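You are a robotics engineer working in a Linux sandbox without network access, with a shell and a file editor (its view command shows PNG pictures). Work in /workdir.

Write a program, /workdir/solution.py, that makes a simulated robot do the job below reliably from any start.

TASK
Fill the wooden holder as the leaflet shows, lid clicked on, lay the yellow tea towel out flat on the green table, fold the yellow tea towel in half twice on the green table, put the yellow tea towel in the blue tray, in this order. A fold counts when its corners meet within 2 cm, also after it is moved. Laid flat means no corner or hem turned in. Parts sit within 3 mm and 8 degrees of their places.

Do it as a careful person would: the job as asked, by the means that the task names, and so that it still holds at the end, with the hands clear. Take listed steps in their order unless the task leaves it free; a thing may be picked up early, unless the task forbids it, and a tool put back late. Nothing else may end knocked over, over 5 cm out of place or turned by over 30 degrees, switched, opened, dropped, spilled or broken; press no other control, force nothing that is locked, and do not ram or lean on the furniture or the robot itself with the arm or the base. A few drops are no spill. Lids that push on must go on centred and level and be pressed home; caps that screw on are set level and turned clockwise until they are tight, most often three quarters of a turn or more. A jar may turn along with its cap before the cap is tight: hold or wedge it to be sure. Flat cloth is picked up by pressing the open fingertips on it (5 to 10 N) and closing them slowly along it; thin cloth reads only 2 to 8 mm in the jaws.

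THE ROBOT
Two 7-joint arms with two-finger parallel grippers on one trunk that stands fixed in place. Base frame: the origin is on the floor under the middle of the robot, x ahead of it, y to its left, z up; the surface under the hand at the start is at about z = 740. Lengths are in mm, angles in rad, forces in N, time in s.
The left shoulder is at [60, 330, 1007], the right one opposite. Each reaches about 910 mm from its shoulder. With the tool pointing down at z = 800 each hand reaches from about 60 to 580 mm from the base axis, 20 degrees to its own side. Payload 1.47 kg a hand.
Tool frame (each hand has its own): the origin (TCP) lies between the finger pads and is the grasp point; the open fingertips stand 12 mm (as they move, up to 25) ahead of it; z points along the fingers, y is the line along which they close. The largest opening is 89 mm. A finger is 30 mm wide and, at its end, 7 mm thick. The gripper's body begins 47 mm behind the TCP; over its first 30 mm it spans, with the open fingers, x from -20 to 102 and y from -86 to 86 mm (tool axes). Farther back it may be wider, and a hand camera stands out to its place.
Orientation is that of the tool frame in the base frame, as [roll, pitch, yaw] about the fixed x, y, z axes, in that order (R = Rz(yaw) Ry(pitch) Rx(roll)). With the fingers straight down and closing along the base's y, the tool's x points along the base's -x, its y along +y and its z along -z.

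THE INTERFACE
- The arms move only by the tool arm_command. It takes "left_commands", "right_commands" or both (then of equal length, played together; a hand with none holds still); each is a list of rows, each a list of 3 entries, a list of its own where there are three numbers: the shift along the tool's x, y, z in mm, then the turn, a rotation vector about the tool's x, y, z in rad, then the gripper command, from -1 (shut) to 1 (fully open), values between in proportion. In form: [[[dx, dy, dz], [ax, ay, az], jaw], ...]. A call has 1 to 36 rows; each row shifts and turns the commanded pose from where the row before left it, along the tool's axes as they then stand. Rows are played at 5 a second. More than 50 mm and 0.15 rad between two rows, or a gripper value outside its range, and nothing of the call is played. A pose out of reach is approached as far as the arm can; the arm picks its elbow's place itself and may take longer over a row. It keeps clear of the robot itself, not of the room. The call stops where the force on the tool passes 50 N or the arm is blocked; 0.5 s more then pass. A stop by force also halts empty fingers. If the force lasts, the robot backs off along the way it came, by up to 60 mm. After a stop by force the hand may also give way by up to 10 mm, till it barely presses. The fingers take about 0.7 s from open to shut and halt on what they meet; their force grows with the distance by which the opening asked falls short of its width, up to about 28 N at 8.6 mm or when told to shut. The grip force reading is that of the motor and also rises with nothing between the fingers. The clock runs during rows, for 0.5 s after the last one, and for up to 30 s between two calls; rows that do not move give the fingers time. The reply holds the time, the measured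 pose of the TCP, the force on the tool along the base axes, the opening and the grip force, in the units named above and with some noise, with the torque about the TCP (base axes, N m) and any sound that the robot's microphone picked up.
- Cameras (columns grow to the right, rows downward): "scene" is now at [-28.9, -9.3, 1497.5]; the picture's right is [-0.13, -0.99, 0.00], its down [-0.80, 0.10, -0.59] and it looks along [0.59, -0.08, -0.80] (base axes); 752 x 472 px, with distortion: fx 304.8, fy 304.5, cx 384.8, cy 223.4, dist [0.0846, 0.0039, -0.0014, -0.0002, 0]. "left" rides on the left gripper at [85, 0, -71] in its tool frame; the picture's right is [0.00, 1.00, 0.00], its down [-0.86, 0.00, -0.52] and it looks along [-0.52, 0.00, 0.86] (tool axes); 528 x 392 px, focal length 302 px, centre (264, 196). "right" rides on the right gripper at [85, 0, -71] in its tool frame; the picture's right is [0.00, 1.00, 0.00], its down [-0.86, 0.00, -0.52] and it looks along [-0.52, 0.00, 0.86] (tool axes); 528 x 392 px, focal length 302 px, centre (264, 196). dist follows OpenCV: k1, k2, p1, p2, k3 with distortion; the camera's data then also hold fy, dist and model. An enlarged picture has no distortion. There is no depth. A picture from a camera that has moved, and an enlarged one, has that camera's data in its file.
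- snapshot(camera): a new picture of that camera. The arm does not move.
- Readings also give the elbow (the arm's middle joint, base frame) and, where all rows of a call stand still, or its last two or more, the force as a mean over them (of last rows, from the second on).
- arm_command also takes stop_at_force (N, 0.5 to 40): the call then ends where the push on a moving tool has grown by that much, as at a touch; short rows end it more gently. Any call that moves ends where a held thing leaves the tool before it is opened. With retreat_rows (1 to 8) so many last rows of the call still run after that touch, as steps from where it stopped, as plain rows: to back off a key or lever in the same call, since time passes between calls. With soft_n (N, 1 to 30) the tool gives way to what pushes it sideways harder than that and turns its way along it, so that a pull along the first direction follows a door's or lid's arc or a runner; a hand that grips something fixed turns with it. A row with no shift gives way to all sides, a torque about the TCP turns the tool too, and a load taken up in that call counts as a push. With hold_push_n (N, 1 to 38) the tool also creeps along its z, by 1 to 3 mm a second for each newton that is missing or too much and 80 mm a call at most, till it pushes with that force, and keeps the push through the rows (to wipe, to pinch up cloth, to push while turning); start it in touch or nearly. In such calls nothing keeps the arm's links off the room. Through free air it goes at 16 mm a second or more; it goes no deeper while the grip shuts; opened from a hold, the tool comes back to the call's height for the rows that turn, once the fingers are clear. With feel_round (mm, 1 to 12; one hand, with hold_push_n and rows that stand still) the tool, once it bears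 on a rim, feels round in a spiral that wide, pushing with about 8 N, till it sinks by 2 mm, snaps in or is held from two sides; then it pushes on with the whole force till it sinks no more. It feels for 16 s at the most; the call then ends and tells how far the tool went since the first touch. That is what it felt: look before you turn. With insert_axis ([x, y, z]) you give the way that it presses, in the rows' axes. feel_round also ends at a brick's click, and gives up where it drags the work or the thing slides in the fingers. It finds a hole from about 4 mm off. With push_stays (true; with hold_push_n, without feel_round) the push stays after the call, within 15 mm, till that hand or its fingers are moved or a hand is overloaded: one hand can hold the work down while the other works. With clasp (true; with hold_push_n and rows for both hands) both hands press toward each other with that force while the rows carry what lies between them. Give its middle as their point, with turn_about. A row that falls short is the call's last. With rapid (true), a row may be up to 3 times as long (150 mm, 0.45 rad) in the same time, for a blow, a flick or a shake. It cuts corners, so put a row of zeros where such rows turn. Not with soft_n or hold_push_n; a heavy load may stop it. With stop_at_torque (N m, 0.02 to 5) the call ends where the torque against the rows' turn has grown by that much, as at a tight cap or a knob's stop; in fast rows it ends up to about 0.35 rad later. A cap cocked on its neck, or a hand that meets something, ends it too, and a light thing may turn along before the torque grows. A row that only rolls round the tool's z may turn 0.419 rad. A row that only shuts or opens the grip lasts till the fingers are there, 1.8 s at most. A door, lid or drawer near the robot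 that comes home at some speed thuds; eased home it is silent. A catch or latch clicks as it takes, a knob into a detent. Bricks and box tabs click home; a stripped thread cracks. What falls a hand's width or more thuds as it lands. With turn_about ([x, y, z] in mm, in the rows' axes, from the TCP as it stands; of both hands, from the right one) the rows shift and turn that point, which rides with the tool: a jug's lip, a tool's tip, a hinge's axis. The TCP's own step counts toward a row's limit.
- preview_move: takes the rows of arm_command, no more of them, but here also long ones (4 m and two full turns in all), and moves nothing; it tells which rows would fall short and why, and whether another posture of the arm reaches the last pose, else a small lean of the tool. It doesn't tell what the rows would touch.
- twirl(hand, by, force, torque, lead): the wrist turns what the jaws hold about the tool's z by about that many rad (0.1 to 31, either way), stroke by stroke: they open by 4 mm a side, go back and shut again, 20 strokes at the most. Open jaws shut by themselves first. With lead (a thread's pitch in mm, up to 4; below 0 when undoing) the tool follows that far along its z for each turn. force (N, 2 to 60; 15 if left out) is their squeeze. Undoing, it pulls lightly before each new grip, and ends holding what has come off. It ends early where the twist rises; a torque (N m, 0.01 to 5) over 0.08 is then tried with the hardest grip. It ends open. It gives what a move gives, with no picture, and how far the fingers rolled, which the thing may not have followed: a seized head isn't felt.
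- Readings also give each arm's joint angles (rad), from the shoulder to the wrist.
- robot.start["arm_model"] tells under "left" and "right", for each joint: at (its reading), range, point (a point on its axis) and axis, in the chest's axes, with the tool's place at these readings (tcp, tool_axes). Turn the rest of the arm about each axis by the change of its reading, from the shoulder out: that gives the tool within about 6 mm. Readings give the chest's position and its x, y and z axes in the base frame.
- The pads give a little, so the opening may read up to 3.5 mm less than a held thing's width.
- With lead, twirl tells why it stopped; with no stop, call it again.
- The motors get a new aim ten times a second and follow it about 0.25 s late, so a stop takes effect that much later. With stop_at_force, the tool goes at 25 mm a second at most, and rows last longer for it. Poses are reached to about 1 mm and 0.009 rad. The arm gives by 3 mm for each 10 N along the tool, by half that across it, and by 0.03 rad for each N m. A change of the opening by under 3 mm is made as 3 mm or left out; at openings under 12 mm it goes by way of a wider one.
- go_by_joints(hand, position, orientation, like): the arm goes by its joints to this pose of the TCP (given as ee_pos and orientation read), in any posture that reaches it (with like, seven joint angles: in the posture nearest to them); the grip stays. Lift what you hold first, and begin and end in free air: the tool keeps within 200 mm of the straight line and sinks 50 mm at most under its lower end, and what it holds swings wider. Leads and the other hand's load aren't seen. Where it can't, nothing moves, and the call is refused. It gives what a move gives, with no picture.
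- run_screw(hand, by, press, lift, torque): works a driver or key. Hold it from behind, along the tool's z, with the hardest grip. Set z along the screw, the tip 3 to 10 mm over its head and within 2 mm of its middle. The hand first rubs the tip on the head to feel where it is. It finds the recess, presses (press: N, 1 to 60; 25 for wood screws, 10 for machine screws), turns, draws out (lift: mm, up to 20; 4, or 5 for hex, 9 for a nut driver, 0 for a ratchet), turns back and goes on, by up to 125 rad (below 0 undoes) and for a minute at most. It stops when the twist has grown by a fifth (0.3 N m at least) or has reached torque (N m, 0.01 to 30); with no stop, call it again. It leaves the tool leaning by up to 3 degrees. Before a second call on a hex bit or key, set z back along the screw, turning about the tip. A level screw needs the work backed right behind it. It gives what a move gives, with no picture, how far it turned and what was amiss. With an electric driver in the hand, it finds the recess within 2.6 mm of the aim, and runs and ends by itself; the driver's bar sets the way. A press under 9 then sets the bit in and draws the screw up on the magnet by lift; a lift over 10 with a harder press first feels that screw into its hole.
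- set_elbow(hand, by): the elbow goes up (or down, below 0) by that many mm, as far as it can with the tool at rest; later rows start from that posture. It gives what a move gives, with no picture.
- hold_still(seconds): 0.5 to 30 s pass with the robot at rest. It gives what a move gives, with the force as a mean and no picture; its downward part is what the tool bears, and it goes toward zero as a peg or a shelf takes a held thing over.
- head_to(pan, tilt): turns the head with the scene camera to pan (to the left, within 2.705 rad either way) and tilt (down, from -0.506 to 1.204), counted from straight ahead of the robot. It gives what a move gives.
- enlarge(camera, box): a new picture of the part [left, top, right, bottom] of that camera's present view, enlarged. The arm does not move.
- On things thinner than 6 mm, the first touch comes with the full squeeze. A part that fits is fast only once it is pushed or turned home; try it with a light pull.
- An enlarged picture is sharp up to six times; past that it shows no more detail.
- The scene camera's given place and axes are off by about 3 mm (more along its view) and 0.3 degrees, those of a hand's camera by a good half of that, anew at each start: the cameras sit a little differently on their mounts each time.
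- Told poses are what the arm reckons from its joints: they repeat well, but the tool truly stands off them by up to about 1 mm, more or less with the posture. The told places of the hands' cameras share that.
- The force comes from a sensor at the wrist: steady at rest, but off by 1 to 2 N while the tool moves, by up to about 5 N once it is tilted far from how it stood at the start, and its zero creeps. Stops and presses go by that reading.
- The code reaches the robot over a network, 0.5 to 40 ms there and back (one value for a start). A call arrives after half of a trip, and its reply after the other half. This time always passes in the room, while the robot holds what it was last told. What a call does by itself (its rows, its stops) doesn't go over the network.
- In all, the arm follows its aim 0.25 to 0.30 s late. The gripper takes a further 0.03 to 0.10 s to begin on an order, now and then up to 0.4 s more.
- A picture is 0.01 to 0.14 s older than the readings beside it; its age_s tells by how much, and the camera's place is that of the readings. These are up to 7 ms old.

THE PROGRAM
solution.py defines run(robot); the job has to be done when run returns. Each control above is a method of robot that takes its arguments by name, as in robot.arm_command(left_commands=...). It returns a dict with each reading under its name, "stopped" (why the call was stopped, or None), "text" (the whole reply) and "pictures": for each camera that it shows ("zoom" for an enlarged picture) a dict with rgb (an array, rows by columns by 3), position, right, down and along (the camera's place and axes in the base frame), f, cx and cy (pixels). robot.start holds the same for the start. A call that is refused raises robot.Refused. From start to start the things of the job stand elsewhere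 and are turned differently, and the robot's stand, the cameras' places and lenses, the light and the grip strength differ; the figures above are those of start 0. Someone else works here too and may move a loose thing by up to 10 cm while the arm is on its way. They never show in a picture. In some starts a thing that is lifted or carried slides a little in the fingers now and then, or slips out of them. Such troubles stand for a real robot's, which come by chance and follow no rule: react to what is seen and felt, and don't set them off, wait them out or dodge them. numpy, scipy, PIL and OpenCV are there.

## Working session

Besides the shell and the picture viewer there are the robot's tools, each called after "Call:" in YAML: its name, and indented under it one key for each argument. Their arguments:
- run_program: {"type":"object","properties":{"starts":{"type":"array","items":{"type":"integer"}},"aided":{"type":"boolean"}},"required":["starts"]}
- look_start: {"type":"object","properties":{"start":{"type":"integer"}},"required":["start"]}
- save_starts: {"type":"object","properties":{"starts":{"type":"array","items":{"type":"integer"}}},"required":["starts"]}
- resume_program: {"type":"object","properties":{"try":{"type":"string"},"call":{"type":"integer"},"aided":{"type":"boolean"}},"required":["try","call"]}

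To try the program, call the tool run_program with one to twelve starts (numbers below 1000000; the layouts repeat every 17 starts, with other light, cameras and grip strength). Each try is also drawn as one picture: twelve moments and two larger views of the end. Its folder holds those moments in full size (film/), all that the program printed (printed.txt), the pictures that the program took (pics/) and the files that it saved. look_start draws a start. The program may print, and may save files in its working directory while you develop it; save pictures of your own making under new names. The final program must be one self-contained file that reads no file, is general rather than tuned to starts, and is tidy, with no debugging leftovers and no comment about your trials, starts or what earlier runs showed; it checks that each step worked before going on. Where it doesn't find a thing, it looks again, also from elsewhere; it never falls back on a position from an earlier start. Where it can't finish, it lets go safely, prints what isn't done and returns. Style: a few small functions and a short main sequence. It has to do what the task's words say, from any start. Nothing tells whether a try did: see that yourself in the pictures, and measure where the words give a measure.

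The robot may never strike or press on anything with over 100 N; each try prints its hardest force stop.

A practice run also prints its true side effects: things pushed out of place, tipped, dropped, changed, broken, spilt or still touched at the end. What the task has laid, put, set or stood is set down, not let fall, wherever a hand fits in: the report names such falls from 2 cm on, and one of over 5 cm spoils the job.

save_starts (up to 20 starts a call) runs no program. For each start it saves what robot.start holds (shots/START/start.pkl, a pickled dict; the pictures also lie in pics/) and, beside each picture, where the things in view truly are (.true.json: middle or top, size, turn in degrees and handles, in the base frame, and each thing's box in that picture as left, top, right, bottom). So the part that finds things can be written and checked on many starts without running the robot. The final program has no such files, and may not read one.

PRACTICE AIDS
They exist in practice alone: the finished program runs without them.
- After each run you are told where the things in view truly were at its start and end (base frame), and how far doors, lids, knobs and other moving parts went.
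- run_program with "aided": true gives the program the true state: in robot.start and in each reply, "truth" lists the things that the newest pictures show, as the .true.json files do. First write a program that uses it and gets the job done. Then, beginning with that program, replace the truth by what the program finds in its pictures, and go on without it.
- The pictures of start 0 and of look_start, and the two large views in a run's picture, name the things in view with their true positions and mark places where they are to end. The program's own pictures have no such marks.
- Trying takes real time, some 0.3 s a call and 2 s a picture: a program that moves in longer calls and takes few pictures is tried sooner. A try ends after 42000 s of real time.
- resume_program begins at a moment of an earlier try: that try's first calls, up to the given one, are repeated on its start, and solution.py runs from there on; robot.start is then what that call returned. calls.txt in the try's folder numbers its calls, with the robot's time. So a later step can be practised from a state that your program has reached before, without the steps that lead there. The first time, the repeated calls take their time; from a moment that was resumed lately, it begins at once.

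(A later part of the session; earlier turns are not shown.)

```bash
cd /workdir; cat dev/parts.py
```

```text
# ---------------------------------------------------------------- maps of the table

TABLE_TINT = np.float32([-0.32, -0.21])
TABLE_THICKNESS = 35.0


def tints(view):
    """Each pixel's red and blue against its green, on a log scale, with the camera's colour cast taken out."""
    logs = np.log(cv2.GaussianBlur(view.rgb.astype(np.float32), (0, 0), 0.7) + 6)
    tint = logs[..., [0, 2]] - logs[..., [1]]
    table = (abs(tint - TABLE_TINT) < 0.16).all(-1)
    if table.mean() > 0.05:
        tint += TABLE_TINT - np.median(tint[table], axis=0)
    return tint[..., 0], tint[..., 1]


def colours(view):
    """Masks of the picture by kind of colour."""
    red, blue = tints(view)
    return {"green": (red < -0.14) & (blue < 0.05), "red": red > 0.55, "blue": (red < -0.15) & (blue > 0.15),
            "warm": (red > 0) & (red < 0.5) & (blue < -0.22), "reddish": red > 0.05,
            "pink": (red > 0.17) & (blue > -0.25), "pale": (red > -0.14) & (red < 0.2) & (blue > -0.25),
            "yellow": (red > -0.05) & (red < 0.45) & (blue + red < -0.33)}


class Map:
    """A grid over the table: rows run along x, columns along y."""

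    def __init__(self, low, high, cell):
        self.low, self.cell = np.array(low, float), cell
        self.shape = tuple(np.ceil((np.array(high) - self.low) / cell).astype(int))
        self.xy = self.low + cell * np.indices(self.shape).transpose(1, 2, 0)

    def layer(self, view, image, z):
        """The image laid onto the level z; 0 where the picture does not reach."""
        return np.nan_to_num(sample(image, view.pixels(at_height(self.xy, z))))

    def value(self, layer, points):
        cells = (np.asarray(points) - self.low) / self.cell
        return ndimage.map_coordinates(np.float32(layer), np.moveaxis(cells, -1, 0), order=1, mode="nearest")

    def filled(self, outline):
        cells = (cv2.convexHull(np.float32(outline))[:, 0] - self.low) / self.cell
        return cv2.fillConvexPoly(np.zeros(self.shape, np.uint8), np.int32(cells[:, ::-1].round()), 1) > 0

    def mean_in(self, layer, inside, radius):
        """At each cell, the mean of the layer over the offsets for which inside(offsets) holds."""
        n = int(radius / self.cell) + 1
        kernel = np.float32(inside(self.cell * (np.indices((2 * n + 1,) * 2).transpose(1, 2, 0) - n)))
        return cv2.filter2D(layer, -1, kernel / kernel.sum(), borderType=cv2.BORDER_CONSTANT)

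    def ring_mean(self, layer, inner, outer):
        return self.mean_in(layer, lambda d: (np.hypot(*d.T).T >= inner) & (np.hypot(*d.T).T <= outer), outer)

    def peaks(self, score, least, apart):
        """Places of the local maxima, best first."""
        places, score = [], score.copy()
        while score.max() > least:
            places.append(self.xy[np.unravel_index(score.argmax(), self.shape)])
            score[np.linalg.norm(self.xy - places[-1], axis=-1) < apart] = least
        return places


def largest_patch(mask):
    labels, count = ndimage.label(mask)
    return labels == 1 + np.bincount(labels.ravel(), minlength=2)[1:].argmax() if count else mask


def find_table(view):
    """The lowest and the highest corner of the green table top."""
    grid = Map((150, -950), (1350, 850), 3)
    green = largest_patch(ndimage.binary_opening(grid.layer(view, colours(view)["green"], TABLE) > 0.5, iterations=3))
    top = grid.xy[green]
    if len(top) < 20000:
        return None
    fronts = grid.xy[green.argmax(0), 0, 0][green.any(0)]
    near = top[top[:, 0] < np.median(fronts) + 250]
    apron = TABLE_THICKNESS * (np.median(fronts) - view.eye[0]) / (view.eye[2] - TABLE + TABLE_THICKNESS)
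    return (np.array([np.percentile(fronts, 30) + apron + 5, np.percentile(near[:, 1], 0.3)]),
            np.array([np.percentile(top[:, 0], 99.5), np.percentile(near[:, 1], 99.7)]))


# ---------------------------------------------------------------- the holder and its parts

@dataclass(frozen=True, eq=False)
class Part:
    name: str
    kind: str
    width: float    # where it is gripped
    height: float
    tips: float     # how far above its underside the fingertips hold it
    seat: tuple     # its underside's place in the holder's frame
    depth: float    # how far it sinks into or over its seat
    foot: np.ndarray = None
    sides: int = 0  # turns that look alike; 0 if it is round


HOLDER = (241.4, 101.2, 18.0)
RINGS = [Part(name + " ring", "ring", 58 - 9 * k, 16, 9 if k else 5, (-78, 0, 18 + 10 * k), 10)
         for k, name in enumerate(["large", "medium", "small", "tiny"])]
STAMPS = [Part(name + " stamp", "stamp", 14, 50, 27, seat, 8, foot, sides) for name, seat, foot, sides in [
    ("round", (-18, -25, 10), circle(12), 0), ("square", (-18, 25, 10), box(22, 22), 4),
    ("triangular", (34, -27, 10), turned(circle(17, 3), np.pi / 2), 3), ("oblong", (34, 25, 10), box(32, 16), 2)]]
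POT = Part("dye pot", "pot", 40, 30, 14, (87, 0, 10), 8, circle(20))
CONE = np.vstack([prism(circle(27), 18, 28), at_height(circle(14), 58)]) + RINGS[0].seat * np.array([1, 1, 0])
LID = Part("lid", "lid", 40, 13, 3, (87, 0, 34), 6)


def solids_of(part):
    if part.kind == "stamp":
        return [prism(part.foot, 0, 12.6), np.vstack([prism(circle(7), 12.6, 48), at_height(circle(5), 50)])]
    if part.kind == "pot":
        return [prism(circle(20), 0, 23.3), prism(circle(16), 23.3, 30)]
    return [np.vstack([prism(circle(part.width / 2), 0, part.height - 1),
                       at_height(circle(part.width / 2 - (part.kind == "lid")), part.height)])]


def rim(outline, z):
    return along_sides(at_height(outline, z), 2)


def part_edges(view, part):
    """The edges that fit_pose lays on a picture of this part."""
    if part.kind == "ring":
        bright, radius = channel(view, [0, 0, 1]), part.width / 2
        return lambda p: [(bright, *rim(circle(radius), 16)), (bright, *rim(circle(radius - 1.6)[::-1], 16))]
    if part.kind == "pot":
        red, bright = channel(view, [1, -1, 0]), channel(view, [0, 0, 1])
        return lambda p: [(red, *rim(circle(13.5), 30)), (bright, *silhouette(view, p, solids_of(part)))]
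    tint = channel(view, [0, -1, 1] if part.kind == "lid" else [1, -1.6, 0])
    return lambda p: [(tint, *silhouette(view, p, solids_of(part)))]


def holder_edges(view, filled):
    """The board's outline and the rims of the holes that are still empty."""
    tint, bright, holes = 80 * tints(view)[0], channel(view, [1, 0, 0]), []
    for part in STAMPS + [POT]:
        if part not in filled:
            points, ways = rim(part.foot[::-1] + part.seat[:2], HOLDER[2])
            holes.append((bright, points + np.cross([0, 0, 1], ways), ways))

    def edges(p):
        points, ways = silhouette(view, p, [prism(box(*HOLDER[:2]), 2, HOLDER[2])])
        straight = (abs(points[:, :2]) < np.array(HOLDER[:2]) / 2 - 10).any(1)
        straight &= ~covered(view, placed(p, points), [placed(p, CONE)], 3)
        return [(tint, points[straight], ways[straight])] + holes

    return edges


def spot_parts(view, grid, part):
    """Places on the table where the picture suggests a part of this kind, best first."""
    colour = colours(view)
    if part.kind == "stamp":
        stem = np.mean([grid.layer(view, colour["red"], TABLE + z) for z in range(3, 50, 5)], axis=0)
        above = grid.layer(view, colour["red"], TABLE + 50)
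        return grid.peaks(grid.ring_mean(stem, 0, 6) - 0.3 * grid.ring_mean(above, 9, 12), 0.68, 20)
    z, radius = TABLE + part.height, part.width / 2
    if part.kind == "ring":
        bright = grid.layer(view, view.rgb.min(2), z)
        ridge = np.clip(ndimage.white_tophat(bright, 5) / 20, 0, 1)
        score = grid.ring_mean(ridge, radius - 2, radius + 0.3) - grid.ring_mean(ridge, radius - 7, radius - 4)
        return grid.peaks(score * grid.ring_mean(grid.layer(view, colour["green"], z), 0, radius - 4), 0.3, 20)
    if part.kind == "pot":
        red, pale = grid.layer(view, colour["pink"], z), grid.layer(view, colour["pale"], z)
        return grid.peaks(grid.ring_mean(red, 0, 12) * grid.ring_mean(pale, 14.5, 17), 0.4, 20)
    blue, green = grid.layer(view, colour["blue"], z), grid.layer(view, colour["green"], z)
    return grid.peaks(grid.ring_mean(blue, 0, 18) * grid.ring_mean(green, 26, 32), 0.35, 30)


def fit_loose(view, part, xy):
    """Pose of the part if it stands near xy, and how well the picture agrees."""
    guess = pose(xy, TABLE, 0)
    if part.kind == "stamp":
        tint, red = channel(view, [1, -1.6, 0]), colours(view)["reddish"]
        knob = [np.vstack([prism(circle(7), 30, 48), at_height(circle(5), 50)])]
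        guess = fit_pose(view, lambda p: [(tint, *silhouette(view, p, knob))], guess, [3, 3, 0, 0, 0, 0])[0]

        def overlap(p):
            mask = np.zeros(red.shape, np.uint8)
            cv2.fillConvexPoly(mask, cv2.convexHull(np.int32(view.pixels(placed(p, solids_of(part)[0])))), 1)
            return red[mask > 0].sum()

        turns = np.arange(0, 2 * np.pi / part.sides, 0.1) if part.sides else [0]
        guess = max((pose(guess, TABLE, turn) for turn in turns), key=overlap)
    slack = 0.6 if part.kind == "ring" else 0.2  # blur widens a thin, bright rim
    return fit_pose(view, part_edges(view, part), guess, [3, 3, 1.5, 0.2 * bool(part.sides), 0, 0], slack=slack)


def stencil(view, part, p):
    """The pixels where the part shows its colour at this pose."""
    shape = np.zeros(view.rgb.shape[:2], np.uint8)
    if part.kind == "ring":
        top = at_height(circle(part.width / 2 - 0.8), part.height)
        return cv2.polylines(shape, [np.int32(view.pixels(placed(p, top)).round())], True, 1, 2)
    for solid in solids_of(part):
        cv2.fillConvexPoly(shape, cv2.convexHull(np.int32(view.pixels(placed(p, solid)).round())), 1)
    return shape


def fit_fallen(view, part, xy, reach, holder, others):
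    """Pose of a part that may lean or lie on the holder within reach of xy, and how well the picture agrees."""
    colour, spread = colours(view), np.ones((9, 9), np.uint8)
    ridge = np.clip(ndimage.white_tophat(view.rgb.min(2), 5) / 20, 0, 1) * (1 - 0.5 * colour["warm"])
    sign = np.float32({"ring": ridge, "stamp": colour["red"], "lid": colour["blue"],
                       "pot": colour["pale"] | colour["pink"]}[part.kind])
    for other, p in others:
        sign[cv2.dilate(stencil(view, other, p), spread[:7, :7]) > 0] = 0
    cells = np.indices(sign.shape)[::-1].transpose(1, 2, 0)
    near = np.linalg.norm(view.on_plane(cells, TABLE + 20) - xy, axis=-1) < reach
    board = holder[:2] + turned(box(*HOLDER[:2]), holder[3])

    def best_place(tilt, way, z, around):
        p = pose(around, 0, way, tilt * heading(way))
        points = np.vstack(solids_of(part)) @ frame(p).T
        foot = points[points[:, 2] < points[:, 2].min() + 1].mean(0)
        p[2] = TABLE + z - foot[2]
        on_board = np.zeros(sign.shape, np.uint8)
        cv2.fillConvexPoly(on_board, np.int32(view.pixels(at_height(board - foot[:2], p[2]))), 1)
        shape = cv2.getRectSubPix(stencil(view, part, p), (161, 161), view.pixels(p[:3]).round().tolist())
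        band = cv2.dilate(shape, spread) - shape
        score = cv2.filter2D(sign, -1, shape / (shape.sum() + 1) - band / (band.sum() + 1)) * (near & (on_board == (z > 0)))
        p[:2] = view.on_plane(np.unravel_index(score.argmax(), score.shape)[::-1], p[2])
        return score.max(), p

    def merit(fit):
        shape = stencil(view, part, fit[0])
        return fit[1] * (sign * shape).sum() / (shape.sum() + 1) * (1 - 0.2 * np.linalg.norm(fit[0][4:]))

    lies = product([0, 0.2, 0.4, 0.6, 0.9] + [1.5] * (part.kind != "ring"), np.arange(0, 6.2, np.pi / 6), [0, 18, 40])
    guesses = [best_place(*lie, best_place(*lie, xy)[1]) for lie in lies if lie[0] or not lie[1]]
    edges, leeway = part_edges(view, part), [5, 5, 8, 0.5 * bool(part.sides), 0.2, 0.2]
    best = sorted(guesses, key=lambda guess: -guess[0])[:12]
    return max((fit_pose(view, edges, p, leeway, (), (3, 2, 1.5, 0.8)) for _, p in best), key=merit)


def spot_holder(view, grid, filled):
    """The holder's pose from a picture that shows all of it, or None."""
    colour = colours(view)
    green = grid.layer(view, colour["green"], TABLE + 14)
    wood = grid.layer(view, (colour["warm"] | colour["red"]) & ~colour["yellow"], TABLE + 14)
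    turns = np.radians(np.arange(0, 180, 5))

    def beyond(offsets, turn):
        return (abs(turned(offsets, -turn)) - np.array(HOLDER[:2]) / 2).max(-1)

    scores = np.array([grid.mean_in(wood - green, lambda d: beyond(d, turn) < 0, 135)
                       + grid.mean_in(green - wood, lambda d: abs(beyond(d, turn) - 10) < 6, 155) for turn in turns])
    for xy in grid.peaks(scores.max(0), 0.7, 60)[:3]:
        turn = turns[np.argmax([grid.value(score, [xy])[0] for score in scores])]
        guess = fit_pose(view, holder_edges(view, STAMPS + [POT]), pose(xy, TABLE, turn), [5, 5, 0, 0.1, 0, 0],
                         reaches=(12, 8, 5))[0]
        fits = [fit_pose(view, holder_edges(view, filled), guess + [0, 0, 0, flip, 0, 0], [5, 5, 3, 0.1, 0, 0])
                for flip in (0, np.pi)]
        p, share = max(fits, key=lambda fit: fit[1])
        if share > 0.5 and abs(p[2] - TABLE) < 20:
            return p
    return None
```

```bash
cd /workdir; cat dev/holder.py
```

```text
# ---------------------------------------------------------------- filling the holder

HAND = "left"
CLEAR = TABLE + 78  # a carried part's underside passes over everything at this height
PECKS = [np.vstack([[0, 0], circle(radius, count)]) - [0.9, 0]  # rounds of tries around a seat, in the hand's axes
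         for radius, count in [(1, 4), (1.6, 7), (2.6, 11)]]


def finger_blinds(rig):
    """Solids that hold the two fingers."""
    hand, gap = rig.pose(HAND), rig.width(HAND)
    finger = prism(box(37, 22), -finger_reach(gap) - 2, 40)
    return [placed(hand, finger + [0, side * (gap / 2 + 9), 0]) for side in (-1, 1)]


def grasp_pose(part, at, turn, pitch):
    """The hand's pose when it holds the part whose underside is at `at`."""
    askew = abs(pitch - at[4:] @ heading(turn))
    tips = placed(at, [0, 0, part.tips + 15 * np.sin(askew) * (part.tips < 10)])
    return tips_at(pose(at, 0, turn, pitch * heading(turn)), tips, part.width)


def room_around(view, part, at, table):
    """A map of how far the table is free around a part."""
    grid = Map(at[:2] - 90, at[:2] + 90, 1.5)
    taken = grid.layer(view, ~colours(view)["green"], TABLE + 15) > 0.5
    taken &= ((grid.xy > table[0] + 15) & (grid.xy < table[1] - 15)).all(-1)
    for solid in solids_of(part):
        own = view.on_plane(view.pixels(placed(at, solid)), TABLE + 15)
        taken &= ~ndimage.binary_dilation(grid.filled(own), iterations=3)
    taken[0, 0] = True
    return grid, ndimage.distance_transform_edt(~taken) * grid.cell


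class Filling:
    """Puts the parts into the holder, with the left hand."""

    def __init__(self, rig, table):
        self.rig, self.table = rig, table
        self.filled, self.spots, self.holder = [], {}, None
        self.levels = []  # the table's height as the hand's camera has seen it

    def levelled(self, p):
        return pose(p, np.median(self.levels), p[3])

    def overviews(self):
        """Views of the parts' side of the table: the head's first, then the hand's from several places."""
        rig, (low, high) = self.rig, self.table
        rig.park(HAND)
        area = np.array([[low[0], high[1]], [low[0], high[1] - 700], [low[0] + 480, high[1] - 350]])
        yield rig.close_view("scene", rig.view("scene"), at_height(area, TABLE))
        for ahead, across in [(120, 170), (330, 170), (330, 430), (120, 430), (120, 700)]:
            yield rig.look(HAND, (min(low[0] + ahead, 650), high[1] - across), 260)

    def seat(self, part):
        return pose(placed(self.holder, part.seat), self.holder[2] + part.seat[2], self.holder[3])

    def seated_solids(self):
        return [placed(self.seat(part), solid * [1.1, 1.1, 1]) for part in self.filled for solid in solids_of(part)]

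    def is_loose(self, xy):
        inside = (abs(turned(xy - self.holder[:2], -self.holder[3])) < np.array(HOLDER[:2]) / 2).all()
        return not inside and (xy > self.table[0] - 25).all() and (xy < self.table[1] + 25).all()

    def survey(self, view):
        """Notes where the view shows the parts that are still to go in."""
        grid = Map(self.table[0] + [-25, 350], self.table[1] + [-100, 25], 1.25)
        for part in RINGS + [STAMPS[0], POT, LID]:
            if part.kind == "stamp" or part not in self.filled:
                self.spots[self.key(part)] = [xy for xy in spot_parts(view, grid, part) if self.is_loose(xy)][:6]

    @staticmethod
    def key(part):
        return part.kind if part.kind == "stamp" else part.name

    def find_holder(self):
        """Fixes the holder's pose with the hand's camera, starting where it was seen last."""
        rig, views, guess = self.rig, self.overviews(), self.holder
        while True:
            if guess is not None:
                rig.rise(HAND, TABLE + 160)
                rig.move({HAND: upright(HAND, guess, TABLE + 210)}, step=30, rest=1)
                view = rig.view(HAND)
                found = spot_holder(view, Map(guess[:2] - 260, guess[:2] + 260, 4), self.filled)
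                note("holder", guess, found)
                if found is not None:
                    break
            view = next(views, None)
            if view is None:
                raise Trouble("the holder is nowhere to be seen")
            guess = spot_holder(view, Map(*self.table, 4), self.filled)
            if guess is not None and self.holder is None:
                self.holder = guess
                self.survey(view)
        if self.levels:
            found[3] = self.holder[3] + wrap(found[3] - self.holder[3], np.pi)
        elif np.linalg.norm(self.holder[:2] - found[:2]) < 15:
            rig.scene_error = self.holder[:3] - at_height(found[:2], TABLE)
        self.levels.append(found[2])
        self.holder = self.levelled(found)
        return view

    def inspect(self, xy, parts):
        """Looks at a place from above; gives (part, pose, view) if one of the parts stands there or near."""
        for _ in range(2):
            view = self.rig.look(HAND, xy, 130)
            near = [spot for spot in spot_parts(view, Map(xy - 140, xy + 140, 1.25), parts[0]) if self.is_loose(spot)]
            if not near:
                note("nothing at", xy, parts[0].name)
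                return None
            last, xy = xy, min(near, key=lambda spot: np.linalg.norm(spot - xy))
            if np.linalg.norm(xy - last) < 30:
                break
        close = self.rig.close_view(HAND, view, prism(box(75, 75) + xy, TABLE, TABLE + 50))
        p, share, part = max(((*fit_loose(close, part, xy), part) for part in parts), key=lambda fit: fit[1])
        note("inspect", part.name, p[:4], share)
        if share < (0.75 if part.kind == "stamp" else 0.55):
            return None
        self.levels.append(p[2])
        return part, self.levelled(p), view

    def find(self, parts):
        views = self.overviews()
        while True:
            spots = self.spots.get(self.key(parts[0]), [])
            while spots:
                if found := self.inspect(spots.pop(0), parts):
                    return found
            view = next(views, None)
            if view is None:
                raise Trouble(f"the {parts[0].name} is nowhere to be seen")
            self.survey(view)

    def choose_grasp(self, part, at, grid, room):
        """The hand's pose on the part: with room for the fingers, and in reach here and over the seat."""
        fingers = np.array([[x, side * (part.width / 2 + y)] for x in range(-16, 17, 4) for y in (5, 12, 19)
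                            for side in (-1, 1)])
        choices = []
        for twist in np.arange(-2.0, 2.01, 0.1):
            turn = bearing(HAND, at) + twist
            for pitch in np.arange(0, 0.4, 0.04):
                grasp = grasp_pose(part, raised(at, TABLE - np.median(self.levels)), turn, pitch)
                over = carried(grasp, at, self.goal(part, at, grasp))
                if in_reach(HAND, raised(grasp, 70)) and in_reach(HAND, raised(over, 70)):
                    free = min(grid.value(room, turned(fingers, turn) + at[:2]).min(), 10)
                    choices.append((abs(twist) + abs(over[3] - bearing(HAND, over)) + 12 * pitch - free, grasp))
                    break
        if not choices:
            raise Trouble(f"the {part.name} is out of reach")
        return min(choices, key=lambda choice: choice[0])[1]

    def goal(self, part, held, hand):
        """The pose on its seat that the held part gets to with the wrist least turned."""
        seat = self.seat(part)
        turn = held[3] + bearing(HAND, seat) - hand[3]
        if part.sides:
            turn += wrap(seat[3] - turn, 2 * np.pi / part.sides)
        elif part.kind != "ring":  # the fingers pass between the stamps' stems
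            turn += wrap(seat[3] - bearing(HAND, seat), np.pi / 2)
        return pose(seat, seat[2], turn)

    def holds(self, part):
        return abs(self.rig.width(HAND) - part.width + 1.5) < 4

    def grip(self, part):
        """Shuts the fingers on the part; tells whether they hold it."""
        rig, here = self.rig, self.rig.pose(HAND)
        rig.move({HAND: here}, gap=part.width + 4, rest=1)
        rig.move({HAND: here}, gap=part.width - 10, rest=2)
        if self.holds(part):
            return True
        note("EMPTY", rig.width(HAND))
        self.let_go(part)
        return False

    def let_go(self, part):
        self.rig.move({HAND: self.rig.pose(HAND)}, gap=part.width + 10, rest=2)

    def draw_clear(self, part, at, grid, room):
        """Slides a part that is hemmed in to where there is room, with the shut fingers in it or on it."""
        rig, (low, high) = self.rig, self.table
        way = max(circle(1, 16), key=lambda way: grid.value(room, at[:2] + np.outer([25, 45, 65], way)).sum())
        top = tips_at(upright(HAND, at, TABLE + 70), at_height(at[:2], TABLE + part.height + 8), 0)
        rig.rise(HAND)
        rig.move({HAND: [raised(top, 60), top]}, gap=0, step=15, rest=1)
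        rig.move({HAND: raised(top, -part.height - 4)}, step=3, stop_at_force=4)
        shift = np.clip(at[:2] + 45 * way, low + 40, high - 40) - at[:2]
        rig.move({HAND: rig.pose(HAND) + np.r_[shift, 0, 0, 0, 0]}, step=8, hold_push_n=4)
        rig.move({HAND: raised(rig.pose(HAND), 50)}, step=15)

    def pick(self, part, at, view):
        """Grips the part; gives its pose between the fingers, or None."""
        rig, (grid, room) = self.rig, room_around(view, part, at, self.table)
        grasp = self.choose_grasp(part, at, grid, room)
        above = raised(grasp, part.height - part.tips + 12)
        rig.move({HAND: [raised(grasp, 70), above]}, gap=part.width + 18, step=30, rest=2)
        view = rig.view(HAND)
        seen, share = fit_pose(view, part_edges(view, part), at, [3, 3, 0, 0.1 * bool(part.sides), 0, 0],
                               finger_blinds(rig))
        note("pregrasp", (seen - at)[:4], share, grasp[3:])
        if share < 0.15 or np.linalg.norm(seen[:2] - at[:2]) > (12 if share > 0.7 else 5):
            keep("pregrasp", view, at=at, part=part.name, blinds=finger_blinds(rig))
            return None
        grasp[:2] += seen[:2] - at[:2]
        if rig.move({HAND: grasp}, step=5, stop_at_force=6):
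            note("BUMP")
            if part.kind != "stamp":
                self.draw_clear(part, seen, grid, room)
            return None
        if not self.grip(part):
            return None
        across = heading(grasp[3] + np.pi / 2)
        seen[:2] -= (seen[:2] - rig.pose(HAND)[:2]) @ across * across
        return seen

    def carry(self, held, to, **options):
        """Moves the held part to a pose; gives the pose that it has then."""
        hand = self.rig.pose(HAND)
        self.rig.move({HAND: carried(hand, held, to)}, **options)
        return carried(held, hand, self.rig.pose(HAND))

    def compare(self, part, held):
        """Fits the held part and the holder in one picture; gives the part's pose and whether the holder is there."""
        rig = self.rig
        view, blinds = rig.view(HAND), finger_blinds(rig)
        close = rig.close_view(HAND, view, placed(held, prism(circle(max(part.width, 36) / 2 + 6), 0, part.height)))
        edges, spin = part_edges(close, part), 0.1 * bool(part.sides)
        seen, share = fit_pose(close, edges, held, [2, 2, 0, spin, 0.03, 0.03], blinds)
        slid, better = fit_pose(close, edges, held, [4, 4, 4, 3 * spin, 0.1, 0.1], blinds, (8, 5, 3, 1.5, 0.8))
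        note("   free fit", np.r_[(slid - held)[:3] @ frame(rig.pose(HAND)), np.degrees((slid - held)[3:])], better)
        if better > share + 0.2:
            seen, share = slid, better
        blinds += [placed(seen, solid * [1.15, 1.15, 1]) for solid in solids_of(part)] + self.seated_solids()
        holder, agree = fit_pose(view, holder_edges(view, self.filled), self.levelled(self.holder),
                                 [5, 5, 0, 0.1, 0, 0], blinds, (9, 5, 3, 1.5, 0.8))
        note("compare part", np.r_[(seen - held)[:3] @ frame(rig.pose(HAND)), np.degrees((seen - held)[3:])], round(share, 2),
             "holder", np.r_[(holder - self.holder)[:3], np.degrees((holder - self.holder)[3])], round(agree, 2))
        keep("compare", view, close=vars(close), held=held, seen=seen, holder=holder, guess=self.holder, blinds=blinds,
             part=part.name, hand=rig.pose(HAND), width=rig.width(HAND), filled=[p.name for p in self.filled])
        if agree > 0.45:
            self.holder = holder
        return seen if share > 0.3 else held, agree > 0.45

    def align(self, part, held):
        """Brings the held part over its seat; gives its pose, or None if it has left the fingers."""
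        rig = self.rig
        held = self.carry(held, raised(held, CLEAR - held[2]), step=20)
        for _ in range(6):
            if self.holds(part):
                goal = self.goal(part, held, rig.pose(HAND))
                held = self.carry(held, raised(goal, CLEAR - goal[2]), step=20, rest=2)
            if not self.holds(part):
                return None
            held, there = self.compare(part, held)
            if not there:
                hand = rig.pose(HAND)
                self.find_holder()
                held = carried(held, hand, rig.pose(HAND))
            elif np.linalg.norm((held - self.goal(part, held, rig.pose(HAND)))[[0, 1, 3]] * [1, 1, 60]) < 6:
                return held
        raise Trouble("the holder does not keep its place")

    def insert(self, part, held):
        """Lowers the part into its seat and lets go of it there; tells whether that worked."""
        for pecks in PECKS:
            held = self.align(part, held)
            if held is None:
                return False
            goal = self.goal(part, held, self.rig.pose(HAND))
            held = self.carry(held, raised(goal, held[2] - goal[2]))
            held = self.carry(held, raised(goal, part.depth + 4), step=12, rest=1)
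            for offset in turned(pecks, self.rig.pose(HAND)[3]):
                aim = goal + np.r_[offset, 0, 0, 0, 0]
                held = self.carry(held, raised(aim, part.depth + 3), rest=1)
                held = self.carry(held, raised(aim, -3), step=1.5, stop_at_force=4)
                note("down", offset, (held - goal)[:3], self.rig.force(HAND), self.rig.width(HAND), (self.rig.state["stopped"] or "")[:60])
                if not self.holds(part):
                    return False
                if held[2] - goal[2] < 3:
                    self.let_go(part)
                    return True
                held = self.carry(held, raised(held, goal[2] + part.depth + 3 - held[2]))
        return False

    def put_back(self, part, grasp):
        """Sets a part that is still in the fingers down where it was picked up."""
        if self.holds(part):
            rig, over = self.rig, raised(grasp, CLEAR - TABLE)
            rig.move({HAND: [raised(rig.pose(HAND), max(over[2] - rig.pose(HAND)[2], 0)), over, raised(grasp, 15)]}, step=20)
            rig.move({HAND: raised(grasp, -5)}, step=3, stop_at_force=4)
            self.let_go(part)

    def is_seated(self, part, view):
        """Whether a view from above the holder shows the part in its seat."""
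        seat = self.seat(part)
        close = self.rig.close_view(HAND, view, placed(seat, prism(circle(40), 0, part.height)))
        p, share = fit_pose(close, part_edges(close, part), seat, [3, 3, 3, 0.1 * bool(part.sides), 0.1, 0.1])
        note("seated?", part.name, p - seat, share)
        return share > 0.4 and np.linalg.norm((p - seat)[:3]) < 3.5 and np.linalg.norm((p - seat)[3:]) < 0.13

    def find_fallen(self, part, xy):
        """The pose of a part that has fallen near xy, and how well the pictures agree."""
        rig, others = self.rig, [(done, self.seat(done)) for done in self.filled]
        for reach, height in [(130, 190), (30, 150)]:
            view = rig.look(HAND, xy, height)
            at, share = fit_fallen(view, part, xy, reach, self.holder, others)
            note("fallen", at, share, [t for n, t in TAP.truth.items() if part.name.split()[0] in n])
            keep("fallen", view, at=at, part=part.name, xy=xy, holder=self.holder, filled=[p.name for p in self.filled])
            xy = at[:2]
        close = rig.close_view(HAND, view, prism(box(90, 90) + xy, at[2], at[2] + part.height))
        keep("fallen close", close, at=at, part=part.name)
        return fit_pose(close, part_edges(close, part), at, [4, 4, 6, 0.2 * bool(part.sides), 0.2, 0.2])

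    def stand_up(self, part, at, home):
        """Takes a part that leans or lies on the holder back to its old place; tells whether the fingers got it."""
        rig, turn = self.rig, bearing(HAND, at)
        if np.linalg.norm(at[4:]) > 0.15:
            turn += wrap(angle_of(at[4:]) - turn, np.pi)
        grasp = grasp_pose(part, at, turn, np.clip(at[4:] @ heading(turn), -0.35, 0.8))
        rig.move({HAND: raised(grasp, 70)}, gap=part.width + 18, rest=1)
        rig.move({HAND: raised(grasp, -3)}, step=5, stop_at_force=6)
        if not self.grip(part):
            return False
        held = self.carry(at, raised(at, max(CLEAR + 10 - at[2], 40)), step=20)
        level = pose(home, CLEAR, at[3])
        held = self.carry(self.carry(held, level, step=20), raised(level, TABLE + 25 - CLEAR), step=20)
        self.carry(held, raised(level, TABLE - 5 - CLEAR), step=3, stop_at_force=4)
        self.let_go(part)
        return True

    def recover(self, part, home):
        """Sees where a part has fallen, and stands it up if need be; tells whether it has fallen into its seat."""
        xy = self.rig.pose(HAND)[:2]
        note("SLIPPED", self.rig.width(HAND), xy, self.rig.state["stopped"])
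        for aside in [(0, 0), (-60, 0), (-30, -60), (-30, 60)]:
            if np.linalg.norm(xy - self.seat(part)[:2]) < 60 and self.is_seated(part, self.find_holder()):
                return True
            at, share = self.find_fallen(part, xy + aside)
            note("   fallen close", at, share)
            if share < 0.5:
                continue
            xy = at[:2]
            if np.linalg.norm(at[4:]) < 0.2 and self.is_loose(xy):
                break
            if self.stand_up(part, at, home):
                xy = home[:2]
                break
        self.spots[self.key(part)].insert(0, xy)
        return False

    def click_lid(self):
        """Presses the lid home with the shut fingers."""
        rig = self.rig
        top = raised(self.seat(LID), LID.height)
        for _ in range(3):
            rig.rise(HAND, top[2] + 60)
            above = upright(HAND, top, top[2] + 45, bearing(HAND, top) + np.pi / 2)
            lowest = np.clip(np.linalg.norm(above[4:]) * 150, 0, 6) * unit(above[4:])  # a leaning tip bears on its edge
            above = tips_at(above, top[:3] + [*lowest, 12], 0)
            rig.move({HAND: above}, gap=0, rest=2)
            rig.sounds.clear()
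            rig.move({HAND: raised(above, -20)}, step=1.5, stop_at_force=5)
            note("touch", (rig.pose(HAND) - above)[:3])
            for _ in range(20):
                force = rig.force(HAND)
                if rig.sounds or np.linalg.norm(force) > 43:
                    break
                rig.move({HAND: rig.pose(HAND) + np.r_[0.15 * force[:2], -2.5, 0, 0, 0]}, step=1)
                note("pressed", (rig.pose(HAND) - above)[:3], rig.force(HAND), rig.sounds, rig.state["stopped"])
            rig.move({HAND: raised(rig.pose(HAND), 40)})
            if any("snap" in sound or "click" in sound for sound in rig.sounds):
                return
        raise Trouble("the lid did not click")

    def place(self, parts):
        """Puts one of these parts into the holder."""
        for _ in range(8):
            part, at, view = self.find(parts)
            held = self.pick(part, at, view)
            if held is None:
                self.spots[self.key(part)].insert(0, at[:2])
                continue
            grasp = self.rig.pose(HAND)
            try:
                seated = self.insert(part, held)
            finally:
                self.put_back(part, grasp)
            if seated or self.recover(part, at):
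                self.filled.append(part)
                return
        raise Trouble(f"the {part.name} is not in the holder")

    def fill(self):
        self.find_holder()
        for parts in [[ring] for ring in RINGS] + [STAMPS] * 4 + [[POT], [LID]]:
            self.place([part for part in parts if part not in self.filled])
        self.click_lid()
        view = self.find_holder()
        keep("filled", view, holder=self.holder)
        for part in STAMPS + [RINGS[-1], LID]:
            self.is_seated(part, view)
```

```bash
cd /workdir; ls runs | tail -50; for d in runs/039_*; do echo $d; grep -E "^\[.*\] (FOLD1|FOLD2|TRAY|STAGE|TROUBLE)" $d/notes.txt | cut -c1-260; done; for d in runs/040_* runs/041_*; do echo $d; grep -E "^\[.*\] (FOLD1|FOLD2|TRAY|STAGE|TROUBLE)" $d/notes.txt | cut -c1-260; done
```

```text
029_start41
029_start44
029_start46
029_start47
029_start50
030_start9
031_start9
032_start9
033_start51
033_start52
033_start53
033_start54
033_start55
033_start56
033_start57
033_start58
033_start59
033_start60
033_start61
033_start62
034_start68
034_start69
034_start71
034_start72
034_start74
034_start77
034_start78
034_start80
034_start81
034_start82
034_start83
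034_start84
035_start71
036_start80
037_start71
038_start71
039_start100
039_start85
039_start86
039_start87
039_start88
039_start89
039_start91
039_start92
039_start93
039_start94
039_start97
039_start98
040_start92
041_start92
runs/039_start100
[583 1059s] STAGE 0
[607 1113s] FOLD1 area 80 [313. 226. 316. 253.] [0.7, 0.6, 0.57, 0.39, 0.09] [[508, -230, 741], [424, 74, 741], [456, 112, 741], [498, -203, 741]] open 0.54 top 757.0 sides [315.  50. 318.  29.] diag [346. 287.]
[659 1237s] STAGE 0
[683 1292s] FOLD1 area 79 [311. 231. 316. 253.] [0.66, 0.63, 0.61, 0.39, 0.05] [[499, -208, 741], [454, 108, 741], [420, 77, 741], [502, -226, 741]] open 0.53 top 756.0 sides [319.  46. 314.  18.] diag [296. 337.]
[705 1345s] TROUBLE the towel does not lie flat
runs/039_start85
[484 896s] STAGE 0
[508 950s] FOLD1 area 73 [322. 223. 304. 227.] [0.82, 0.75, 0.64, 0.05] [[452, 240, 742], [376, -67, 742], [375, -75, 741], [453, 234, 741]] open 0.51 top 753.0 sides [316.   8. 319.   6.] diag [324. 311.]
[508 950s] STAGE 1
[540 1002s] FOLD2 area 40 [225. 158. 222. 180.] [0.81, 0.73, 0.7, 0.24, 0.02] [[428, -36, 743], [414, -44, 743], [398, -50, 741], [425, -41, 743]] open 0.27 top 758.0 sides [16. 17. 29.  6.] diag [33. 11.]
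[540 1002s] STAGE 2
[564 1036s] TRAY area 29 [124. 216.  79. 213.] [0.31, 0.25, 0.2, 0.13, 0.02] [[686, -336, 747], [659, -334, 769], [649, -330, 780], [679, -332, 748]] open 0.19 top 783.0 sides [35. 15. 44.  8.] diag [50. 29.]
runs/039_start86
[550 1162s] TROUBLE the towel does not lie flat
runs/039_start87
[587 1228s] TROUBLE the towel does not lie flat
runs/039_start88
[392 753s] STAGE 0
[416 812s] FOLD1 area 74 [317. 227. 316. 226.] [0.77, 0.77, 0.76, 0.73] [[285, -90, 747], [347, 218, 745], [351, 222, 741], [284, -88, 741]] open 0.51 top 747.0 sides [314.   7. 317.   6.] diag [319. 312.]
[416 812s] STAGE 1
[448 871s] FOLD2 area 39 [228. 160. 226. 166.] [0.81, 0.79, 0.77, 0.75] [[316, -88, 749], [327, -87, 741], [317, -89, 743], [315, -90, 745]] open 0.26 top 764.0 sides [14. 10.  3.  5.] diag [ 6. 13.]
[448 871s] STAGE 2
[472 909s] TRAY area 29 [128. 211. 143. 203.] [0.17, 0.1, 0.09, 0.07, 0.05] [[564, -394, 755], [564, -383, 745], [561, -385, 748], [564, -386, 749]] open 0.18 top 789.0 sides [15.  5.  3. 10.] diag [12.  5.]
runs/039_start89
[471 935s] STAGE 0
[495 986s] FOLD1 area 77 [334. 231. 314. 218.] [0.91, 0.4, 0.35, 0.05, 0.05] [[521, 230, 741], [442, -75, 745], [445, -98, 741], [502, 215, 741]] open 0.52 top 755.0 sides [315.  24. 318.  24.] diag [337. 296.]
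[576 1198s] TROUBLE the towel does not lie flat
runs/039_start91
[342 596s] STAGE 0
[358 621s] STAGE 0
[374 647s] STAGE 0
[390 674s] STAGE 0
[406 701s] STAGE 0
[422 727s] STAGE 0
[438 754s] STAGE 0
[454 782s] STAGE 0
[470 809s] TROUBLE the towel is not folded and in the tray
runs/039_start92
[319 542s] STAGE 0
[343 601s] FOLD1 area 73 [312. 227. 313. 226.] [0.74, 0.74, 0.73, 0.62] [[397, -217, 741], [332, 92, 741], [333, 93, 743], [395, -216, 743]] open 0.51 top 747.0 sides [316.   2. 315.   3.] diag [317. 314.]
[343 601s] STAGE 1
[375 655s] FOLD2 area 39 [222. 167. 225. 159.] [0.79, 0.69, 0.65, 0.55] [[365, -174, 741], [366, -177, 742], [370, -179, 744], [379, -181, 741]] open 0.27 top 764.0 sides [ 3.  5. 10. 16.] diag [ 8. 14.]
[375 655s] STAGE 2
[399 689s] TRAY area 27 [141. 204. 106. 206.] [0.72, 0.54, 0.31, 0.23, 0.1] [[455, -263, 746], [449, -267, 747], [448, -270, 752], [457, -266, 745]] open 0.19 top 792.0 sides [ 7.  6. 12.  4.] diag [12.  8.]
runs/039_start93
[106 123s] TROUBLE the tiny ring is nowhere to be seen
runs/039_start94
[580 1207s] TROUBLE the towel does not lie flat
runs/039_start97
[553 1066s] STAGE 0
[577 1126s] FOLD1 area 74 [314. 225. 308. 230.] [0.84, 0.76, 0.67, 0.18] [[337, -91, 746], [402, 216, 742], [407, 220, 741], [335, -88, 745]] open 0.51 top 764.0 sides [314.   6. 316.   4.] diag [319. 311.]
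[577 1126s] STAGE 1
[609 1183s] FOLD2 area 37 [222. 162. 211. 149.] [0.76, 0.56, 0.38, 0.25] [[370, 53, 749], [379, 54, 741], [367, 51, 744], [366, 49, 746]] open 0.24 top 772.0 sides [12. 13.  3.  6.] diag [ 6. 15.]
[609 1183s] STAGE 2
[633 1216s] TRAY area 28 [136. 205. 127. 187.] [0.38, 0.28, 0.16, 0.12, 0.03] [[682, -245, 758], [681, -242, 746], [681, -239, 749], [680, -242, 755]] open 0.18 top 789.0 sides [12.  4.  7.  5.] diag [11.  9.]
runs/039_start98
[582 1195s] TROUBLE the towel does not lie flat
runs/040_start92
[3 655s] FOLD2 area 42 [222. 173. 203. 176.] [0.39, 0.17, 0.16, 0.05, 0.05] [[385, -175, 741], [362, -181, 741], [346, -163, 741], [427, -181, 741]] open 0.28 top 772.0 sides [24. 24. 83. 42.] diag [41. 65.]
[23 685s] TRAY area 34 [145. 202. 166. 211.] [0.46, 0.37, 0.11, 0.05, 0.02] [[444, -309, 745], [439, -281, 745], [450, -280, 746], [438, -342, 745]] open 0.22 top 792.0 sides [28. 11. 63. 34.] diag [30. 61.]
runs/041_start92
[3 655s] FOLD2 area 42 [222. 173. 203. 176.] [0.39, 0.17, 0.16, 0.05, 0.05] [[385, -175, 741], [362, -181, 741], [346, -163, 741], [427, -181, 741]] open 0.28 top 772.0 sides [24. 24. 83. 42.] diag [41. 65.]
[25 690s] TRAY area 38 [171. 206. 140. 221.] [0.27, 0.22, 0.15, 0.12] [[449, -292, 745], [437, -278, 745], [449, -273, 745], [443, -329, 745]] open 0.24 top 783.0 sides [18. 13. 56. 37.] diag [19. 51.]
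```

```bash
cd /workdir; cat dev/e18.py; cat dev/var.sh; cat dev/edit.py; cat dev/m18.py; cat dev/m28.py; cat dev/m19.py; cat dev/off.py; cat dev/mock.py
```

```text
def run(robot):
    robot = Tap(robot); rig = Rig(robot)
    TRY.update(V); note('VARIANT', V)
    rig.parked = set(SIDE); rig.scene_error = np.array(V.get("err", [8.35, 2.24, 1.8]))
    table = find_table(rig.view('scene'))
    th = robot.truth['wooden holder']
    t = Towel(rig, table, pose(th['centre'][:2], TABLE, np.radians(th['yaw'])))
    t.put_away(t.observe('fold2')); t.observe('tray')
    note('real', time.time()-robot.t0)
V = {}
sh /workdir/dev/build.sh $1; echo "V.update($2)" >> /workdir/solution.py
def sub(f, a, b, n=1):
    s=open(f).read(); assert s.count(a)>=1, (f, a[:60]); open(f,'w').write(s.replace(a,b,n))
def between(f, a, b, new):
    s=open(f).read(); i=s.index(a); j=s.index(b,i) if b else len(s); open(f,'w').write(s[:i]+new+s[j:])
import sys,re,glob,collections
pre=sys.argv[1]
for run in sorted(glob.glob(f'/workdir/runs/{pre}*')):
    out=[]
    for l in open(run+'/notes.txt'):
        m=re.match(r'\[(\d+) (\d+)s\] +(\S+) ?(.*)',l)
        if not m: continue
        n,t,k,r=m.groups(); w=r.split()
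        if k in('OBSERVE','FOLD1','FOLD2','TRAY'): out.append(f'| {n}{"" if k[0]=="O" else " "+k} a{w[1]}')
        elif k=='HOLD': out.append(('Z' if w[1]=='same' else 'B' if w[0]=='hem' else 'L')+w[2].strip('-'))
        elif k=='PINCHED' and w[4]!='ok': out.append('EMPTY')
        elif k=='stretched': out.append('%d/%d'%(float(w[0]),float(w[1])))
        elif k=='STAGE': out.append('STAGE'+w[0])
        elif k=='released': out.append('LAST')
        elif k=='PART1': out.append(f'holder {t}s')
        elif k in('LOST','NOT','stopped','TROUBLE','ASTRAY','SLIPPED'): out.append(k+(w[0] if k=='NOT' else '')+n)
    print(run[-7:],' '.join(out))
from m13 import *
import re
# usage: m28.py cols scale run[:lo:hi] : observations with the holds that were chosen
ims=[]
for a in sys.argv[3:]:
    run,*rng=a.split(':'); lo,hi=(int(rng[0]),int(rng[1])) if rng else (0,9999)
    holds={int(m[1]):m[2] for m in re.finditer(r'\[(\d+) \d+s\] HOLD (.*)',open(f'/workdir/runs/{run}/notes.txt').read())}
    for d in loadlog(run):
        if 'low' in d and lo<=d['n']<=hi:
            v=mkview(d); c=Cloth(v,d['low'],d['high']); g=c.grid
            im=np.uint8(np.nan_to_num(sample(v.rgb,v.pixels(at_height(g.xy,741)))))[...,::-1].copy()
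            def px(p): return tuple(int(x) for x in ((np.array(p[:2])-g.low)/g.cell)[::-1].round())
            for k in c.corners:
                if k.quality>TRUE_CORNER: cv2.circle(im,px(k.xy),10,(255,255,255),2)
            if d.get('truth'):
                for p in d['truth']['own_corners']: cv2.circle(im,px(p),3,(0,0,0),-1)
            h=holds.get(d['n'],''); w=h.split()
            for m in re.finditer(r'([lr])\d\.\d \[(\S+), (\S+)\]',h): cv2.circle(im,px((float(m[2]),float(m[3]))),8,(0,0,255) if m[1]=='r' else (255,0,0),-1)
            im=im[::-1,::-1].copy(); cv2.putText(im,f"{run[9:]}:{d['n']} "+(('Z' if w[1]=='same' else 'B' if w[0]=='hem' else 'L')+w[2].strip('-') if w else d['tag'][:5]),(3,24),0,.9,(255,255,255),2); ims.append(im)
sheet(ims,int(sys.argv[1]),k=float(sys.argv[2]))
from off import *
# usage: m19.py cols width run:lo:hi[:tagprefix] ... : raw kept pictures
ims=[]
for a in sys.argv[3:]:
    run,lo,hi,*tag=a.split(':')
    for d in loadlog(run):
        if int(lo)<=d['n']<=int(hi) and 'rgb' in d and (not tag or any(d['tag'].startswith(t) for t in tag[0].split(','))):
            im=bgr(d['rgb'])
            if d['tag'].startswith('peek') and im.shape[1]>700: im=cv2.resize(im[40:400,150:630],None,fx=1.5,fy=1.5,interpolation=cv2.INTER_CUBIC)
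            cv2.putText(im,f"{run[9:]}:{d['n']} {d['tag']}",(5,22),0,.7,(0,0,255),2); ims.append(im)
mont(ims,'/workdir/view/m.png',int(sys.argv[1]),int(sys.argv[2]))
import pickle, sys, glob, os, time
sys.path.insert(0,'/workdir/dev')
from mont import mont
for _f in ('base','fit','parts','holder','cloth','towel'):
    if os.path.exists(f'/workdir/dev/{_f}.py'): exec(compile(open(f'/workdir/dev/{_f}.py').read(),_f+'.py','exec'))
def mkview(d):
    v=View.__new__(View)
    for k in ('rgb','eye','axes','focal','centre','k1'): setattr(v,k,d[k])
    return v
def load(run):
    return pickle.load(open(f'/workdir/runs/{run}/log.pkl','rb'))
def picview(path):
    import json
    d=json.load(open(path[:-4]+'.json')); d['rgb']=cv2.imread(path)[...,::-1].copy()
    return View(d)
def bgr(im): return np.ascontiguousarray(im[...,::-1])
def rectify(v,c,half,z,res,yaw=0):
    hx,hy=(half,half) if np.isscalar(half) else half
    xs=np.arange(-hx,hx,res)+res/2; ys=np.arange(-hy,hy,res)+res/2
    G=np.stack(np.meshgrid(xs,-ys),-1)
    P=at_height(turned(G,yaw)+np.array(c[:2]),z)
    px=v.pixels(P).astype(np.float32)
    return cv2.remap(v.rgb,px[...,0],px[...,1],cv2.INTER_CUBIC)
def dots(im,px,col=(0,255,255),k=1):
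    for u,v in np.reshape(px,(-1,2)):
        if abs(u)<5000 and abs(v)<5000: cv2.circle(im,(int(round(((u+.5)*k-.5)*16)),int(round(((v+.5)*k-.5)*16))),12,col,-1,cv2.LINE_AA,4)
    return im
np.set_printoptions(precision=2,suppress=True,linewidth=170)
def loadlog(run):
    out=[]
    with open(f'/workdir/runs/{run}/log.pkl','rb') as f:
        while True:
            try: out.append(pickle.load(f))
            except EOFError: return out
def note(*a): print(*[round(float(x), 2) if isinstance(x, (float, np.floating)) else x for x in a])
def keep(*a,**k): pass
"""Kinematic stand-in that only catches exceptions."""
import os, sys, pickle, numpy as np
from scipy.spatial.transform import Rotation as R
os.makedirs('/tmp/mock',exist_ok=True); os.chdir('/tmp/mock')
for f in ('notes.txt','log.pkl'):
    if os.path.exists(f): os.remove(f)
exec(open('/workdir/solution.py').read())
def loadlog(run):
    out=[]
    with open(f'/workdir/runs/{run}/log.pkl','rb') as f:
        while True:
            try: out.append(pickle.load(f))
            except EOFError: return out
class Mock:
    Refused=Exception
    def __init__(s,pics):
        s.st=pickle.load(open('/workdir/shots/8/start.pkl','rb')); s.st['stopped']=None; s.st['text']=''; s.start=dict(s.st); s.pics=pics; s.k=0
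    def pic(s):
        d=s.pics[min(s.k,len(s.pics)-1)]
        p=dict(rgb=d['rgb'],position=d['eye'],right=d['axes'][0],down=d['axes'][1],along=d['axes'][2],f=d['focal'][0],cx=d['centre'][0]+.5,cy=d['centre'][1]+.5)
        if d['k1']: p['dist']=[d['k1']]
        return dict(s.st,pictures={k:p for k in('scene','left','right','zoom')})
    def snapshot(s,camera): return s.pic()
    def enlarge(s,camera,box): return s.pic()
    def go_by_joints(s,hand,position,orientation,like=None):
        s.st[hand+'_ee_pos']=position; s.st[hand+'_orientation']=orientation; s.st[hand+'_joint angles']=[0]*7; s.k+=0; return dict(s.st)
    def arm_command(s,**kw):
        for h in('left','right'):
            rows=kw.get(h+'_commands')
            if not rows: continue
            assert len(rows)<=36
            if kw.get('stop_at_force')==3: rows=rows[:1]
            p=np.array(s.st[h+'_ee_pos']); r=R.from_euler('xyz',s.st[h+'_orientation'])
            for d,a,j in rows:
                assert np.linalg.norm(d)<=50 and np.linalg.norm(a)<=.15,(d,a)
                p=p+r.apply(d); r=r*R.from_rotvec(a)
            s.st[h+'_ee_pos']=p.tolist(); s.st[h+'_orientation']=r.as_euler('xyz').tolist(); s.st[h+'_grip_width']=max(2.5,(j+1)*44.5)
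        return dict(s.st)
```

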